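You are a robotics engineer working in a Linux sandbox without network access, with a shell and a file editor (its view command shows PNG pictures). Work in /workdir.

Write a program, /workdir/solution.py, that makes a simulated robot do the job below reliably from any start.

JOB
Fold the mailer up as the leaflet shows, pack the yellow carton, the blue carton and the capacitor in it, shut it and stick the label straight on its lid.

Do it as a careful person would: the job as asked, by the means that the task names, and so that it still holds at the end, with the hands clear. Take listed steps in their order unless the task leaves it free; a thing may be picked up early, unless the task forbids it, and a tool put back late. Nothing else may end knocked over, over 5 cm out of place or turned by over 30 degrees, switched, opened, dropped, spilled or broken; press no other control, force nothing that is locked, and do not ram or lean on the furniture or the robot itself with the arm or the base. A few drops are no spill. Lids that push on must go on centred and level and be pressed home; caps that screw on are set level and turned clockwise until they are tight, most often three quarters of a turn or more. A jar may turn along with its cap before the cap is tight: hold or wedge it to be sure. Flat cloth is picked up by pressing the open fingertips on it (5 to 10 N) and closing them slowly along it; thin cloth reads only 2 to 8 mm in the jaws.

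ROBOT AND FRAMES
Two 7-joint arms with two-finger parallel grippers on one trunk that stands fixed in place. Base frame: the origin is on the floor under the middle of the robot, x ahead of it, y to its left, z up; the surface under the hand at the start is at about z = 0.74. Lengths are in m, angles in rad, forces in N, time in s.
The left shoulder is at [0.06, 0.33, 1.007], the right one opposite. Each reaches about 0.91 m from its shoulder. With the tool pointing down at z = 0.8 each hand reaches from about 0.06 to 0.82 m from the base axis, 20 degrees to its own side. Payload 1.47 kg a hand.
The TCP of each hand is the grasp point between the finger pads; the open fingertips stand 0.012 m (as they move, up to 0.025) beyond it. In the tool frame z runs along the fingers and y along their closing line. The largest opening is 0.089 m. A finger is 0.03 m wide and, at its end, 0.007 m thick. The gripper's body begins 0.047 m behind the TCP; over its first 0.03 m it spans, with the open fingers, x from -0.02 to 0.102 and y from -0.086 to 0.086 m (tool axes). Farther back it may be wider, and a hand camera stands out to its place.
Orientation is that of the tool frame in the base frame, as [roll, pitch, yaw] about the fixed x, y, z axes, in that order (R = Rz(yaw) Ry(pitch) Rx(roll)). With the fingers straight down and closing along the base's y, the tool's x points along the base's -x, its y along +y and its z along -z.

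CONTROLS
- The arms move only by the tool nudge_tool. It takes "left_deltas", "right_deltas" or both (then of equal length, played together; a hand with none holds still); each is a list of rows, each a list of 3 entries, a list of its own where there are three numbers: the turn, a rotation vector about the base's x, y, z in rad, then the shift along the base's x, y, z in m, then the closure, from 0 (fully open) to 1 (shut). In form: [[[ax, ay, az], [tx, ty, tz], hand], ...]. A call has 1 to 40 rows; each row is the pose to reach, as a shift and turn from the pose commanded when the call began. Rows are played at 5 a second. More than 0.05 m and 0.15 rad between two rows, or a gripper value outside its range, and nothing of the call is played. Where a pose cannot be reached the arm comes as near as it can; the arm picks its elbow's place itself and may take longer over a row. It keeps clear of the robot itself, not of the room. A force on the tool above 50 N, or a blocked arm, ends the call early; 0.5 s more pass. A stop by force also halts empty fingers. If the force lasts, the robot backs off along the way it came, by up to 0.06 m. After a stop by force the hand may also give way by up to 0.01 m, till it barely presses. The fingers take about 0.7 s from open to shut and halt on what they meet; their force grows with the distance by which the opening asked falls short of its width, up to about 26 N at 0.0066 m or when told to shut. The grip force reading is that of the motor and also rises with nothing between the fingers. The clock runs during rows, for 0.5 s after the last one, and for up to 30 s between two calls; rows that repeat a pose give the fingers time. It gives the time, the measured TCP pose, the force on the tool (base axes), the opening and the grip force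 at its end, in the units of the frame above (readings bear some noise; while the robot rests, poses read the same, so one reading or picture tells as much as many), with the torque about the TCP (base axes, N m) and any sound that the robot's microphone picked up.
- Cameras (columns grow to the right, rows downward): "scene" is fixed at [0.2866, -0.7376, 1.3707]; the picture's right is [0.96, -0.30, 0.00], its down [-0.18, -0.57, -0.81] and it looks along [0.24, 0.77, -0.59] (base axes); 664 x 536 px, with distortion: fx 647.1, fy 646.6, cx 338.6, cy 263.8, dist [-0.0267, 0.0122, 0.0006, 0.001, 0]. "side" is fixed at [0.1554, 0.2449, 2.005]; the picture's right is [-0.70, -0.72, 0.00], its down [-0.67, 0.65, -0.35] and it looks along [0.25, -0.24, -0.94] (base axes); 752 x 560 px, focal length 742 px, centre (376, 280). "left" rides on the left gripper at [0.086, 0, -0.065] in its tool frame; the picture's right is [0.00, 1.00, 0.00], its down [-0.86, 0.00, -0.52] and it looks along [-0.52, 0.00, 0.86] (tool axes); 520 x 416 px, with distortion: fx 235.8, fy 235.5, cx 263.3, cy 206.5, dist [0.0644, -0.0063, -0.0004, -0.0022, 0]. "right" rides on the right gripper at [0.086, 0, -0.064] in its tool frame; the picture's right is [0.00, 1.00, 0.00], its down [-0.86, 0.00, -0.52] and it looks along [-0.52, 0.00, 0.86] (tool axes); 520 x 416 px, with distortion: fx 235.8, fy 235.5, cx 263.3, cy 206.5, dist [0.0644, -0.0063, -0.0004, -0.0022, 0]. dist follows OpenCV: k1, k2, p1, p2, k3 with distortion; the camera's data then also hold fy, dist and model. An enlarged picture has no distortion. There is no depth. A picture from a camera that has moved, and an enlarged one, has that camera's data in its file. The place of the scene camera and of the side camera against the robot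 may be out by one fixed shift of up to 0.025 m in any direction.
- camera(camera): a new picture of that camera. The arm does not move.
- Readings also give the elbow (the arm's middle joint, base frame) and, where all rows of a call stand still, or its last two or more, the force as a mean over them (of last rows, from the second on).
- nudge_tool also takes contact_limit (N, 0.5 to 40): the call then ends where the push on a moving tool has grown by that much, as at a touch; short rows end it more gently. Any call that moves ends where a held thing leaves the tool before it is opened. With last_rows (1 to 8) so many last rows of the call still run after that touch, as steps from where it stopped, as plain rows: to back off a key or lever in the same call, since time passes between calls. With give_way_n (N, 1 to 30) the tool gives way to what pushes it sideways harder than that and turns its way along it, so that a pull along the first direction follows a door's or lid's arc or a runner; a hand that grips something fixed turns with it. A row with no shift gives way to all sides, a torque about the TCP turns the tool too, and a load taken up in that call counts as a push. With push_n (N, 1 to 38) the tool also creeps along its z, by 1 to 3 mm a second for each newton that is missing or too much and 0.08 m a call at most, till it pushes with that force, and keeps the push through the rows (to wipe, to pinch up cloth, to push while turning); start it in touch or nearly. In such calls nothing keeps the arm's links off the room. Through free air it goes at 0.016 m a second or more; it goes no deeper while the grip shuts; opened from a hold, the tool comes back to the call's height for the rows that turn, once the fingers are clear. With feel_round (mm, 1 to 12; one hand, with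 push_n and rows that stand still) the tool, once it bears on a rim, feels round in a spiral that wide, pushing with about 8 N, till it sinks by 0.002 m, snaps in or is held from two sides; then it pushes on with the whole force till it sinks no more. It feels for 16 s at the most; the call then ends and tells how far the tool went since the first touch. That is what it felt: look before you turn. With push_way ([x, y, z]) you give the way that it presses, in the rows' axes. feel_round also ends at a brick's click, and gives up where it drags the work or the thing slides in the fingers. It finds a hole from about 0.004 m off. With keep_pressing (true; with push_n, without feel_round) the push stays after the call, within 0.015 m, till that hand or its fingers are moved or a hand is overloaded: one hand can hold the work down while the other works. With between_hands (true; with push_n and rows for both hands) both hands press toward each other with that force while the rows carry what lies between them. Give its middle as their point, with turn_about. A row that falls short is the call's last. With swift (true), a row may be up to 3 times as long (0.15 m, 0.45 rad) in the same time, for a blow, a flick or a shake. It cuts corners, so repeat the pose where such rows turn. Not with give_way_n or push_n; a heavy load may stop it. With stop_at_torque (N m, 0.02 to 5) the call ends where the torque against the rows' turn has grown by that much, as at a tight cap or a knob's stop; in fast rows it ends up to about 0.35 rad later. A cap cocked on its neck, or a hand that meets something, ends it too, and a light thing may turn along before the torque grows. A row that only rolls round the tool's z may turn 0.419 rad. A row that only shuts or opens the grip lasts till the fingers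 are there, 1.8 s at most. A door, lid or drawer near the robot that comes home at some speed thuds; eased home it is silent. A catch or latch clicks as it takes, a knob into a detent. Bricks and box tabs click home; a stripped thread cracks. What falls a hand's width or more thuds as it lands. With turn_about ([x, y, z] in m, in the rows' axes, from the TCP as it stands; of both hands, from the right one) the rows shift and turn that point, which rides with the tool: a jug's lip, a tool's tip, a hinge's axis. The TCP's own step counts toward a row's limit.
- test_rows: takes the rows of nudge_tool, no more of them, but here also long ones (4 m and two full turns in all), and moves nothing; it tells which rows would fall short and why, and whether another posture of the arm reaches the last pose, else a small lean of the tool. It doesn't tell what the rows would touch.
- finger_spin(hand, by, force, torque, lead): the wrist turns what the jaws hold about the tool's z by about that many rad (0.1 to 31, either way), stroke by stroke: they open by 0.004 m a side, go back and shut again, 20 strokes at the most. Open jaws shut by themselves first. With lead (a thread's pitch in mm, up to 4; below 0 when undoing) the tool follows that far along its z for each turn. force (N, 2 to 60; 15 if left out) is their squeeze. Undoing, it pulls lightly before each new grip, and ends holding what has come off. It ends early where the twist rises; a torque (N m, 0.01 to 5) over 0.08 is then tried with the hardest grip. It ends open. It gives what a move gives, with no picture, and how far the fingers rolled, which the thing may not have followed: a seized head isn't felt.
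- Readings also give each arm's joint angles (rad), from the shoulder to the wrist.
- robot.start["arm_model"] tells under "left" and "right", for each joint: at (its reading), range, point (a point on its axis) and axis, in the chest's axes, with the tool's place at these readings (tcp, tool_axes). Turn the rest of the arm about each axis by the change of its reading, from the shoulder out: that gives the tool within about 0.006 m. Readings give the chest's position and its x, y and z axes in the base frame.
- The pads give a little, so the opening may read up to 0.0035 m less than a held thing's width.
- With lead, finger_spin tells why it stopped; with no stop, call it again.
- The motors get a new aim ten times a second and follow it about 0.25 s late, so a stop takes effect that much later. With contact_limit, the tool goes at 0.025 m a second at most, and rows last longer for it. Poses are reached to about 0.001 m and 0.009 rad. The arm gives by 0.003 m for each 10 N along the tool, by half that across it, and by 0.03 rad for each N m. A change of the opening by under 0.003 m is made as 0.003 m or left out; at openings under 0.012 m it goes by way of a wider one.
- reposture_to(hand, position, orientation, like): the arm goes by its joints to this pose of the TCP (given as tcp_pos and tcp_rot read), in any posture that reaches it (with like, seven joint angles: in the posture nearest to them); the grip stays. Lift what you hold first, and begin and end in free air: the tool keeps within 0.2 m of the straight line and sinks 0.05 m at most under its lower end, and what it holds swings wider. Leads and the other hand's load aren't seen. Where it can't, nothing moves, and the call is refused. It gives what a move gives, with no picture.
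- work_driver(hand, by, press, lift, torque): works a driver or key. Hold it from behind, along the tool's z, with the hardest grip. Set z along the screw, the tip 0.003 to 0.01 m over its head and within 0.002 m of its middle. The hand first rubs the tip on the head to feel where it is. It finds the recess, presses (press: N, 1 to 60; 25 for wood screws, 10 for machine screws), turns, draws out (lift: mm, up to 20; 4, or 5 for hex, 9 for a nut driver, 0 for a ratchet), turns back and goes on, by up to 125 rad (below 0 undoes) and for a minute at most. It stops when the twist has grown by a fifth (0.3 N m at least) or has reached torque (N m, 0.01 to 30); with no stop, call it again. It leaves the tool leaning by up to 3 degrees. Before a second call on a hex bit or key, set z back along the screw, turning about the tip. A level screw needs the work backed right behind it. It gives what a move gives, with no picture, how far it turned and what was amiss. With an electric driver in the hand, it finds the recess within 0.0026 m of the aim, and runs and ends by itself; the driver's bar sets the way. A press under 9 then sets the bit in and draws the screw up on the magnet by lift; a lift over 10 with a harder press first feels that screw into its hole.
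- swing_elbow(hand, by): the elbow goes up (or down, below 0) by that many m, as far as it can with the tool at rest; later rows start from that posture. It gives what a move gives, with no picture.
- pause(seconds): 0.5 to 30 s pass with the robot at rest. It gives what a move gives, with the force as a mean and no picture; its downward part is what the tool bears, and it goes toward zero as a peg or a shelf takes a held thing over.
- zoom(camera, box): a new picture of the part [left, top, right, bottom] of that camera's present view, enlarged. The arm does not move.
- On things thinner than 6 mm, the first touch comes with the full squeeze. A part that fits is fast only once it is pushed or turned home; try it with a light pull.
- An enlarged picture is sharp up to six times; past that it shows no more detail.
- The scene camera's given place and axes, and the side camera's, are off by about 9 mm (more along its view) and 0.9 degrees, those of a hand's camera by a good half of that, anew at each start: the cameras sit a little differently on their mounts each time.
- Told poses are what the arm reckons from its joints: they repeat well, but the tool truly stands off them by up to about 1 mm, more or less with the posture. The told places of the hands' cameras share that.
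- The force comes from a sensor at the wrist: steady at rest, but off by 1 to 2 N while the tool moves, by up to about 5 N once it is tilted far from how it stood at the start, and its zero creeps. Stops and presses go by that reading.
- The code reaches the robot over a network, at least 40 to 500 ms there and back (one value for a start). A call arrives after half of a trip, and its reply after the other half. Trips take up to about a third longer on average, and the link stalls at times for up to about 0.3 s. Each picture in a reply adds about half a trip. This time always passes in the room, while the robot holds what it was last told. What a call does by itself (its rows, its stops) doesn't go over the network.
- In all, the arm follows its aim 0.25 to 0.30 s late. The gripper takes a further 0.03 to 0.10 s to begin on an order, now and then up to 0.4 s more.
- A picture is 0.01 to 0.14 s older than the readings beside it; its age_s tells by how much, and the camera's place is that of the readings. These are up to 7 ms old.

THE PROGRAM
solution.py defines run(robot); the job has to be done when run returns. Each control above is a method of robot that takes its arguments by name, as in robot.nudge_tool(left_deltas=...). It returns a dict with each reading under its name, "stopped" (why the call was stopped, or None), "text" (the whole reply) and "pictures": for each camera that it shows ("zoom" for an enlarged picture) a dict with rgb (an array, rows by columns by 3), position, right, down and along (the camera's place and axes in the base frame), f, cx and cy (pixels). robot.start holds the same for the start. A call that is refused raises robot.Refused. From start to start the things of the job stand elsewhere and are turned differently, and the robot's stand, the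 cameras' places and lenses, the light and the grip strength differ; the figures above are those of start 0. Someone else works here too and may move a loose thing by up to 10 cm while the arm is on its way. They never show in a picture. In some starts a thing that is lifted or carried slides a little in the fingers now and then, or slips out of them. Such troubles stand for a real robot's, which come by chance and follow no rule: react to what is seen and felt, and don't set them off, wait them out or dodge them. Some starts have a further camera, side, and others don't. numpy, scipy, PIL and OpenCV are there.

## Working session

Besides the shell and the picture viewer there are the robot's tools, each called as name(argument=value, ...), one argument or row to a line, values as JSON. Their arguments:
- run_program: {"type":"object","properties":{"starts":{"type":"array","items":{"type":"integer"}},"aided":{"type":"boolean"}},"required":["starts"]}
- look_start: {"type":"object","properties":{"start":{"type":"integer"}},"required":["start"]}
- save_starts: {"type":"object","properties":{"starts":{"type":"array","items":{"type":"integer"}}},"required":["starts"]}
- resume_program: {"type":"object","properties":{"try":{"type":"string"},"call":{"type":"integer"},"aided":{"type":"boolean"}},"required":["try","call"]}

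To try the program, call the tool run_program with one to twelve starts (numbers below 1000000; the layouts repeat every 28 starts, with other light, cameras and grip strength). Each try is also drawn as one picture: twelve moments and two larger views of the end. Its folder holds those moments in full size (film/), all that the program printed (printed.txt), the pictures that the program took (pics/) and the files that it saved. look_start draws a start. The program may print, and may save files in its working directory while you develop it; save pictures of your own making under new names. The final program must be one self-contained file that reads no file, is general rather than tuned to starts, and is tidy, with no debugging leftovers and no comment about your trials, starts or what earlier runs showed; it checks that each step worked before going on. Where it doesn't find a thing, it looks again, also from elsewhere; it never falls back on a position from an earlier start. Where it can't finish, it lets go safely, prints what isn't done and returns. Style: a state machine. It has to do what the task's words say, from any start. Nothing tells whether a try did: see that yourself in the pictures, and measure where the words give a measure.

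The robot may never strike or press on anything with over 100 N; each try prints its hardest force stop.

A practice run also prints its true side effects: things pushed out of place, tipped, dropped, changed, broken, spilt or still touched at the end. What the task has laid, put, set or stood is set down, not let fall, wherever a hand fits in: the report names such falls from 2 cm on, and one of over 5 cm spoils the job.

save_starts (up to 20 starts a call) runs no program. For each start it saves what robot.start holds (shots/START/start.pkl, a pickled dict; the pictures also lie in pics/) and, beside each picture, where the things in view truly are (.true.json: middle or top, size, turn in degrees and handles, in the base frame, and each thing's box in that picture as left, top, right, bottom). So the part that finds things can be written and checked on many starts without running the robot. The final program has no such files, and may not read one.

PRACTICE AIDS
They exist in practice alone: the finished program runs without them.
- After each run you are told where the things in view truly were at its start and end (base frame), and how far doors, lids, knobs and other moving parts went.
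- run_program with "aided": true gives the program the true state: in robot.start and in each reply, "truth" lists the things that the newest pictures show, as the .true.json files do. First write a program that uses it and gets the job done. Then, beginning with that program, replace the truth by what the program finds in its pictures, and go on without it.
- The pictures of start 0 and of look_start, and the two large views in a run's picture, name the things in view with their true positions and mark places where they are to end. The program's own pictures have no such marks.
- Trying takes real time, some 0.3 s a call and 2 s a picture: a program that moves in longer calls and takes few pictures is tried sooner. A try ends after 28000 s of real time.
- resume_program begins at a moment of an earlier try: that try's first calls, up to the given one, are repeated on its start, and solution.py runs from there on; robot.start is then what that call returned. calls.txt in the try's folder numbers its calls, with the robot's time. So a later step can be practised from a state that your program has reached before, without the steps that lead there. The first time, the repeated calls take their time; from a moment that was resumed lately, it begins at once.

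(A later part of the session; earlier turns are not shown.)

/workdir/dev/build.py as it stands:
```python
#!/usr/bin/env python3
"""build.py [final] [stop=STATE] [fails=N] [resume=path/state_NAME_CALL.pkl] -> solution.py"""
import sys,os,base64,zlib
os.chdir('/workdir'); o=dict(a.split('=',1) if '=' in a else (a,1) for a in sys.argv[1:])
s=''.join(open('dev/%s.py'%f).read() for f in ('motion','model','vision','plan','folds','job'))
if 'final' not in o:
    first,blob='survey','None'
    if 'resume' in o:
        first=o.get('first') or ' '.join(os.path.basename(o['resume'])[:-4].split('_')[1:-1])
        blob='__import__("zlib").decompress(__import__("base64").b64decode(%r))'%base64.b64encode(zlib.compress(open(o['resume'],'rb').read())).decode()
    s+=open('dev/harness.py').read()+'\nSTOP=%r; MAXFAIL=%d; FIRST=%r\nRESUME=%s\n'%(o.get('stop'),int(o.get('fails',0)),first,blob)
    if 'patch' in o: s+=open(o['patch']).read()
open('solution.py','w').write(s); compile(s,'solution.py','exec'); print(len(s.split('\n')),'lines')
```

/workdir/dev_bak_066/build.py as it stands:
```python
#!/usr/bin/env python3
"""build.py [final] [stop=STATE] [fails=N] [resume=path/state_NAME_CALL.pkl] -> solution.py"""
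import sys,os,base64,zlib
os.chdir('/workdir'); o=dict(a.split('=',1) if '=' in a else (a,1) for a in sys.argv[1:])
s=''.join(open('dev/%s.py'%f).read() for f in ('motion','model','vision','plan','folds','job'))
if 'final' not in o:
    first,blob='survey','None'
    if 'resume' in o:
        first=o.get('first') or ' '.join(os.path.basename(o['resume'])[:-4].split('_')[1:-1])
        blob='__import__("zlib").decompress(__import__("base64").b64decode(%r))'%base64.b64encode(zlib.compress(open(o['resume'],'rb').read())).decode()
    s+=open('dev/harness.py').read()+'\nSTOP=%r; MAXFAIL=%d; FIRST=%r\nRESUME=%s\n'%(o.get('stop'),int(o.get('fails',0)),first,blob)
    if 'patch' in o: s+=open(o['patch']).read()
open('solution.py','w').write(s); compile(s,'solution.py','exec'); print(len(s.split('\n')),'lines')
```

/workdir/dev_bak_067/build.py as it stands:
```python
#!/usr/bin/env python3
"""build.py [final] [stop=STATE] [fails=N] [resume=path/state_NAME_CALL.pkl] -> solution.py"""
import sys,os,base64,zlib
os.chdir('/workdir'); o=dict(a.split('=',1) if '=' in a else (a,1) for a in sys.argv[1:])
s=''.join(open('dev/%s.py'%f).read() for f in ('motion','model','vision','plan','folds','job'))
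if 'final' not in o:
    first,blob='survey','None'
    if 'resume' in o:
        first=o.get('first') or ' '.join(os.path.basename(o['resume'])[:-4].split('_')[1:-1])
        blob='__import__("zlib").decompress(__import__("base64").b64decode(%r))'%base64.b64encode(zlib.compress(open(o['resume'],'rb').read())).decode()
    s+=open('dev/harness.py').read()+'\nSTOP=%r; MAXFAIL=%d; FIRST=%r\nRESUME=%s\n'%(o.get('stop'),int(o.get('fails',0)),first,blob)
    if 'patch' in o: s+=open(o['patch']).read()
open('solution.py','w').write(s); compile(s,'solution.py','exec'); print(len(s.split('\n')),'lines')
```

```bash
cd /workdir && python3 dev/build.py fails=2 && cat dev/vision.py
```

```text
2015 lines


# ---------------------------------------------------------------- pictures
CAMERA_SLACK = np.array([5.0, 5.0, 8.0, 0.8, 0.8, 0.8])
CELL = 4.0
GRID = np.stack(np.meshgrid(np.arange(100, 1000, CELL), np.arange(-700, 800, CELL), indexing='ij'), axis=-1)
IN_REACH = (np.abs(GRID - [520, 0]) < [370, 620]).all(2)


def hand_solids(pose, own):
    """Boxes round a hand, a little too large; `own` leaves out what lies behind the hand's own camera."""
    half, finger = pose.gap / 2, 22 if own else 18
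    boxes = [(-finger, finger, half + 18, -25, tip_reach(pose.gap) + 5), (-25, 25, half + 56, -70, -22)]
    if not own:
        boxes += [(-58, 42, half + 56, -160, -50), (30, 106, 22, -100, -52), (-60, 60, 60, -330, -150)]
    return [pose.tcp + np.array([(x, y, z) for x in (x0, x1) for y in (-w, w) for z in (z0, z1)]) @ pose.axes.T
            for x0, x1, w, z0, z1 in boxes]


def paint(polygons, shape):
    """A mask of the convex hulls of these point sets, given as (column, row)."""
    mask = np.zeros(shape, np.uint8)
    for points in polygons:
        cv2.fillConvexPoly(mask, cv2.convexHull(np.round(np.clip(points, -9e3, 9e3) * 16).astype(np.int32)), 1, shift=4)
    return mask


def sample(image, points, outside=0.0):
    points = np.asarray(points, np.float32)
    return cv2.remap(image, points[..., 0], points[..., 1], cv2.INTER_LINEAR, borderValue=outside)


def disc(radius):
    return cv2.getStructuringElement(cv2.MORPH_ELLIPSE, (2 * int(radius) + 1,) * 2)


def ramp(value, low, high):
    return np.clip((value - low) / (high - low), 0, 1).astype(np.float32)


class View:
    """A picture from a hand's camera, balanced so that the table is grey and of brightness 1."""

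    def __init__(self, shot, hand, poses, error):
        self.hand, self.poses = hand, poses
        self.told = 1000 * np.array(shot['position']), np.array([shot[k] for k in ('right', 'down', 'along')]).T
        self.f, self.centre = shot['f'], np.array([shot['cx'], shot['cy']])
        rgb = cv2.GaussianBlur(shot['rgb'].astype(np.float32), (0, 0), 0.7) + 6
        self.shape = rgb.shape[:2]
        pixels = rgb[::5, ::5].reshape(-1, 3)
        pixels = pixels[pixels[:, 1] > np.median(pixels[:, 1]) / 2]
        hues, grey = np.log(pixels[:, [0, 2]] / pixels[:, 1:2]), np.zeros(2)
        for width in (0.12, 0.09, 0.07, 0.05, 0.04, 0.04):
            weight = np.exp(-np.minimum(((hues - grey) ** 2).sum(1) / width ** 2, 50))
            grey = weight @ hues / weight.sum()
        rgb /= np.exp([grey[0], 0, grey[1]]) * np.median(pixels[weight >= 0.3 * weight.max(), 1])
        self.bright, self.warm = rgb.mean(2), np.log(rgb[..., 0] / rgb[..., 2])
        self.green = np.log(rgb[..., 1] ** 2 / (rgb[..., 0] * rgb[..., 2]))
        self.correct(error)

    def correct(self, error):
        """Take in how the camera sits off its told place, and mask the hands."""
        self.error = error
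        hands = [self.project(s) for hand, pose in self.poses.items() for s in hand_solids(pose, hand == self.hand)
                 if self.to_camera(s)[:, 2].max() > 20]
        self.seen = 1 - paint(hands, self.shape).astype(np.float32)

    def to_camera(self, points, error=None):
        error = self.error if error is None else error
        return ((points - self.told[0]) @ self.told[1] - error[:3]) @ turn(error[3:])

    def project(self, points, error=None):
        p = self.to_camera(points, error)
        return self.centre + self.f * p[..., :2] / np.maximum(p[..., 2:], 10)

    def tint(self, thing):
        """How much each pixel looks like that thing, from 0 to 1."""
        if thing == 'mailer':
            return ramp(self.warm, 0.02, 0.23) * ramp(self.green, 0.3, 0.2)
        if thing == 'label':
            white = cv2.morphologyEx(self.bright, cv2.MORPH_CLOSE, disc(3))
            return ramp(white, 1.0, 1.45) * ramp(self.warm, 0.25, 0.1)
        if thing == 'capacitor':
            dark = cv2.morphologyEx(self.bright, cv2.MORPH_OPEN, disc(3))
            return ramp(dark, 0.9, 0.5) * ramp(self.warm, -0.35, -0.2) * ramp(self.warm, 0.22, 0.1)
        yellow = ramp(self.green, 0.07, 0.27) * ramp(self.warm, 0.1, 0.3)
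        mask = yellow if thing == 'yellow carton' else ramp(self.warm, -0.1, -0.5)
        return cv2.morphologyEx(mask, cv2.MORPH_CLOSE, disc(2))

    def ground(self, image, height):
        """An image laid on the table's grid at this height, and how well the view sees each cell."""
        points = np.dstack([GRID, np.full(GRID.shape[:2], TABLE_Z + height)])
        rays, pixels = points - self.told[0], self.project(points)
        steep = (rays[..., 2] ** 2 / (rays ** 2).sum(2)) ** 2
        return sample(image, pixels), (sample(self.seen, pixels) > 0.99) * steep


def mosaic(views, images, height):
    layers = [view.ground(image, height) for view, image in zip(views, images)]
    weight = sum(w for _, w in layers)
    return (sum(image * w for image, w in layers) / np.maximum(weight, 1e-6)).astype(np.float32), weight > 0


def best_match(score, kernel_at, yaws, allowed=True):
    """The place and turn at which a kernel, given for each turn, fits a map of the table best."""
    best = -np.inf, None
    for yaw in yaws:
        match = cv2.filter2D(score, -1, kernel_at(yaw).astype(np.float32), borderType=cv2.BORDER_CONSTANT)
        match = np.where(allowed, match, -9)
        cell = np.unravel_index(match.argmax(), match.shape)
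        if match[cell] > best[0]:
            best = match[cell], Frame(*GRID[cell], yaw)
    return best


def stamp(outlines, yaw, radius):
    """A square mask of outlines, turned round its middle, in the cells of the table's grid."""
    middle = int(radius / CELL)
    return paint([(np.array(o) @ yaw_matrix(yaw)[:2, :2].T)[:, ::-1] / CELL + middle for o in outlines],
                 (2 * middle + 1,) * 2)


def contrast_kernel(outlines, yaw, radius, ring_weight):
    inside = stamp(outlines, yaw, radius)
    ring = cv2.dilate(inside, disc(6)) - cv2.dilate(inside, disc(3))
    return inside / inside.sum() - ring_weight * ring / ring.sum()


class Fit:
    """Fits convex solids to the silhouette that a thing has in some views.

    image_of(values) gives, for each view, the solids' corners in the picture. The values start at
    `start` and are believed to lie within about `slack` of it.
    """

    def __init__(self, thing, views, image_of, start, slack):
        self.views, self.image_of = views, image_of
        self.tints = [view.tint(thing) for view in views]
        self.gains = [cv2.resize((2 * tint - 1) * view.seen, None, fx=0.5, fy=0.5, interpolation=cv2.INTER_AREA)
                      for view, tint in zip(views, self.tints)]
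        self.start, self.slack = np.array(start, float), np.array(slack, float)
        self.values, self.support = self.start.copy(), 0.0

    def overlap(self, values):
        area = sum(cv2.mean(gain, mask)[0] * cv2.countNonZero(mask)
                   for gain, solids in zip(self.gains, self.image_of(values))
                   for mask in [paint([s / 2 - 0.25 for s in solids], gain.shape)])
        return area - 30 * (((values - self.start) / self.slack) ** 2).sum()

    def roam(self):
        """Search widely over the first two values, for each of several choices of the third."""
        found = []
        for third in range(-3, 4):
            steps = np.array([(i, j, third) for i in range(-5, 6) for j in range(-5, 6)])
            self.values = max(self.start + np.pad(steps, ((0, 0), (0, len(self.start) - 3))) * self.slack, key=self.overlap)
            found.append(self.scan((0.3, 0.15)).values)
        self.values = max(found, key=self.overlap)
        return self.scan((0.5, 0.2, 0.1))

    def scan(self, steps=(1.0, 0.5)):
        """Search along one value after the other for the best overlap of areas."""
        for step in steps:
            for k in np.argsort(-self.slack):
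                trials = np.tile(self.values, (13, 1))
                trials[:, k] += np.linspace(-3, 3, 13) * step * self.slack[k]
                self.values = max(trials, key=self.overlap)
        return self

    @staticmethod
    def rim(view, tint, solids, search):
        """Points on the model's silhouette, and how far outside each the picture's own edge lies."""
        corners, mask = np.vstack(solids), paint(solids, view.shape).astype(np.float32)
        offsets = np.cumsum([0] + [len(s) for s in solids])
        hulls = [cv2.convexHull(s.astype(np.float32), returnPoints=False)[:, 0] + k for s, k in zip(solids, offsets)]
        i, j = np.concatenate(hulls), np.concatenate([np.roll(hull, -1) for hull in hulls])
        along = corners[j] - corners[i]
        length = np.linalg.norm(along, axis=1)
        count = np.minimum(length // 4, 200).astype(int)
        edge = np.repeat(np.arange(len(i)), count)
        share = (np.arange(len(edge)) - np.repeat(np.cumsum(count) - count, count) + 0.5) / count[edge]
        normal = along[edge, ::-1] * [1, -1] / length[edge, None]
        point = corners[i[edge]] + along[edge] * share[:, None]
        if not len(edge):
            return i[edge], j[edge], share, normal, point, share, share > 0
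        steps = np.arange(-search - 4, search + 4.1, 0.5)
        line = point[:, None] + normal[:, None] * steps[:, None]
        free = sample(mask, point[:, None] + normal[:, None] * np.array([[2.0], [4.0], [7.0]])).max(1) < 0.3
        free &= sample(view.seen, line[:, np.abs(steps) <= 5]).min(1) > 0.99
        profile = cv2.GaussianBlur(sample(tint, line), (11, 1), 1.6)
        drop = (profile[:, :-6] - profile[:, 6:])[:, 4:-4]
        peak = np.argmax((drop * (1 - 0.3 * (steps[7:-7] / search) ** 2))[:, 1:-1], axis=1) + 1
        a, b, c = (drop[np.arange(len(peak)), peak + k] for k in (-1, 0, 1))
        offset = steps[7:-7][peak] + np.clip(0.25 * (a - c) / np.minimum(a - 2 * b + c, -1e-6), -0.5, 0.5)
        return tuple(x[free] for x in (i[edge], j[edge], share, normal, point, offset, b > 0.25))

    def refine(self, searches=(12, 8, 5, 4, 4)):
        """Gauss-Newton steps on the distances between the model's edges and the picture's."""
        for search in searches:
            now = self.image_of(self.values)
            nudged = [self.image_of(self.values + 0.05 * step) for step in np.eye(len(self.values))]
            rows, offsets, totals = [], [], []
            for k, (view, tint) in enumerate(zip(self.views, self.tints)):
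                i, j, share, normal, _, offset, found = self.rim(view, tint, now[k], search)
                rate = (np.array([np.vstack(n[k]) for n in nudged]) - np.vstack(now[k])) / 0.05
                rate = rate[:, i] * (1 - share[:, None]) + rate[:, j] * share[:, None]
                rows.append((rate * normal).sum(2).T[found])
                offsets.append(offset[found])
                totals.append(max(len(found), 30))
            cuts = np.cumsum([len(o) for o in offsets[:-1]], dtype=int)
            rows, offsets = np.vstack(rows), np.concatenate(offsets)
            step, prior = np.zeros(len(self.values)), np.diag(self.slack ** -2)
            for width in search * np.array([1.0, 0.5, 0.3, 0.3]):
                weight = 0.5 / (1 + ((offsets - rows @ step) / width) ** 2) ** 2
                spread = np.linalg.inv((rows.T * weight) @ rows + prior)
                step = spread @ (rows.T @ (weight * offsets) + prior @ (self.start - self.values))
            self.values = self.values + step
        close = np.split(np.abs(offsets - rows @ step) < 2.8, cuts)
        self.support = min(part.sum() / total for part, total in zip(close, totals))
        return self


def frame_values(frame):
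    return [frame.origin[0], frame.origin[1], frame.yaw]


def fit_mailer(views, mailer, slack, creases=()):
    """The mailer as the views show it. `slack` is for its place and turn; `creases` gives one for each fold."""
    creases = dict(creases)

    def shape(values):
        angles = {**mailer.angles, **dict(zip(creases, values[3:]))}
        return Mailer(Frame(*values[:3]), {**angles, 'lid': min(angles['lid'], 91.0)})

    def image_of(values):
        solids = shape(values).solids()
        cuts = np.cumsum([len(s) for s in solids[:-1]])
        return [np.split(view.project(np.vstack(solids)), cuts) for view in views]

    fit = Fit('mailer', views, image_of, frame_values(mailer.frame) + [mailer.angles[name] for name in creases],
              [slack, slack, slack / 2, *creases.values()])
    (fit.roam() if slack > 20 else fit.scan()).refine()
    return shape(fit.values), fit


def fit_item(views, name, item, slack):
    def shape(values):
        return Item(Frame(*values, item.frame.origin[2]), item.size)

    fits = [Fit(name, views, lambda values: [[view.project(shape(values).solids()[0])] for view in views],
                np.add(frame_values(item.frame), (0, 0, askew)), [slack, slack, 2 * slack]).scan((1.0, 0.5, 0.25)).refine()
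            for askew in ((0, 60, -60) if name == 'capacitor' else (0,))]
    fit = max(fits, key=lambda fit: fit.support + 0.1 * (fit is fits[0]))
    return shape(fit.values), fit


def fit_laid_label(view, place, raised):
    """Fits a label on the lid whose near end is raised by that much. Its far end counts for no more than itself.

    The values are its shift across and along its place, its turn, and where its far end is seen.
    """
    def image_of(values):
        u, v, askew, far = values
        corners = np.array([(s * 25.0, *end) for s in (-1, 1) for end in ((v - 34, raised), (far, 0))])
        return [[view.project(place.world(corners @ yaw_matrix(askew).T + (u, 0, 0)))]]

    return Fit('label', [view], image_of, [0, 0, 0, 34 - 1.8 * raised], [6, 6, 6, 8]).scan((1.0, 0.5, 0.25)).refine()


def calibrate(views, mailer):
    """How the hands' cameras sit off their told places, found from views of the flat blank."""
    def image_of(values):
        solids = Mailer(Frame(*values[:3])).solids()
        cuts = np.cumsum([len(s) for s in solids[:-1]])
        errors = dict(zip(HANDS, values[3:].reshape(2, 6)))
        return [np.split(view.project(np.vstack(solids), errors[view.hand]), cuts) for view in views]

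    fit = Fit('mailer', views, image_of, frame_values(mailer.frame) + [0] * 12, [10, 10, 5, *CAMERA_SLACK, *CAMERA_SLACK])
    fit.refine((16, 12, 8, 5, 3, 3))
    return Mailer(Frame(*fit.values[:3])), dict(zip(HANDS, fit.values[3:].reshape(2, 6))), fit


def find_blank(views):
    card, _ = mosaic(views, [view.tint('mailer') for view in views], CARD)
    outlines = [panel[3] for panel in PANELS.values()]
    score, frame = best_match(card, lambda yaw: contrast_kernel(outlines, yaw, 300, 1.0), range(-180, 180, 6))
    return score, Mailer(frame)


def find_item(views, name, allowed):
    size = ITEMS[name]
    tint, _ = mosaic(views, [view.tint(name) for view in views], 0.6 * size[2])
    score, frame = best_match(tint, lambda yaw: contrast_kernel([rectangle(*size[:2])], yaw, 64, 2.0),
                              range(0, 180, 15), allowed)
    return score, Item(frame, size)


def find_label(views):
    """The label is a white patch that sticks out over the front of the dark feeder."""
    bright, known = mosaic(views, [view.bright for view in views], LABEL_HEIGHT)

    def kernel(yaw):
        label = stamp([LABEL], yaw, 140)
        feeder = stamp([FEEDER], yaw, 140) * (1 - cv2.dilate(label, disc(2)))
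        return label / label.sum() - feeder / feeder.sum()

    score, frame = best_match(np.where(known, np.clip(bright, 0.6, 1.5) - 1, 0).astype(np.float32), kernel, range(-180, 180, 8))
    return score, Item(Frame(*frame_values(frame), TABLE_Z + LABEL_HEIGHT), (50.0, 68.0, 0.0))


def find_table_edge(views, nearest_thing):
    """The table's near edge: the long straight step in brightness or colour across the robot's front."""
    steps = []
    for view in views:
        layers = [view.ground(image, 0.0) for image in (np.log(view.bright), 2 * view.warm)]
        seen = cv2.erode((layers[0][1] > 0).astype(np.uint8), disc(2)) > 0
        seen &= np.abs(GRID[..., 1]) < 450
        step = sum(np.abs(np.gradient(cv2.blur(image, (5, 1)), axis=0)) for image, _ in layers)
        steps.append([np.percentile(row[ok], 35) if ok.sum() > 100 else 0.0 for row, ok in zip(step, seen)])
    strength = np.max(steps, axis=0) * (GRID[:, 0, 0] < nearest_thing)
    if strength.max() < 0.03:
        return GRID[np.nonzero(strength)[0].min(), 0, 0]
    return GRID[np.nonzero(strength > 0.3 * strength.max())[0].max(), 0, 0] - CELL


def find_clutter(views, things):
    """Cells of the table that no view shows to be bare, or to be covered by one of these solids only."""
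    bare = np.zeros(GRID.shape[:2], bool)
    for view in views:
        level = cv2.GaussianBlur(np.log(view.bright), (0, 0), 0.8)
        slope = np.hypot(*np.gradient(level))
        hue = cv2.GaussianBlur(np.dstack([view.warm, view.green]), (0, 0), 1.5)
        odd = (slope > 0.03) | (np.linalg.norm(hue, axis=2) > 0.12) | (view.bright < 0.5)
        known = cv2.dilate(paint([view.project(solid) for solid in things], view.shape), disc(5))
        odd, weight = view.ground((odd & (known == 0) & (view.seen > 0)).astype(np.float32), 0.0)
        odd = cv2.morphologyEx((odd > 0.5).astype(np.uint8), cv2.MORPH_CLOSE, disc(7))
        bare |= (odd == 0) & (weight > 0.08)
    return ~bare


class Eyes:
    """Takes pictures with the hands' cameras."""

    def __init__(self, robot, arms):
        self.robot, self.arms = robot, arms
        self.errors = {hand: np.zeros(6) for hand in HANDS}
        self.mounts = {}
        for hand in HANDS:
            shot, pose = robot.camera(camera=hand)['pictures'][hand], arms.measured(hand)
            self.mounts[hand] = ((1000 * np.array(shot['position']) - pose.tcp) @ pose.axes,
                                 pose.axes.T @ np.array([shot[k] for k in ('right', 'down', 'along')]).T,
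                                 shot['f'], np.array([shot['cx'], shot['cy']]), np.array(shot['rgb'].shape[1::-1]))

    def aimed(self, hand, target, tilt, distance, spin, gap=0.0):
        """The pose in which the camera looks at a target, past the fingers, from `tilt` off the vertical."""
        place, axes = self.mounts[hand][:2]
        ray = unit(axes[:, 2] - 0.2 * axes[:, 1])
        lean = np.asarray(tilt) + np.degrees(np.arcsin(ray[0])) * np.array([cos(spin), sin(spin)])
        return Pose(target, spin, lean, gap, place + distance * ray - UP * tip_reach(gap)).about((0, 0, 0))

    def shoot(self, hand, solids=None, margin=30.0):
        """A picture, enlarged to show these solids with a margin round them."""
        place, axes, f, centre, size = self.mounts[hand]
        poses = {h: self.arms.measured(h) for h in HANDS}
        low, high = np.zeros(2), size
        if solids is not None:
            points = ((np.vstack(solids) - poses[hand].tcp) @ poses[hand].axes - place) @ axes
            depth = np.maximum(points[:, 2:], 50)
            pixels, border = centre + f * points[:, :2] / depth, f * margin / depth
            low = np.clip((pixels - border).min(0), 0, size - 90)
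            high = np.clip((pixels + border).max(0), low + 90, size)
        shot = self.robot.zoom(camera=hand, box=[int(x) for x in (*low, *high)])['pictures']['zoom']
        return View(shot, hand, poses, self.errors[hand])
```

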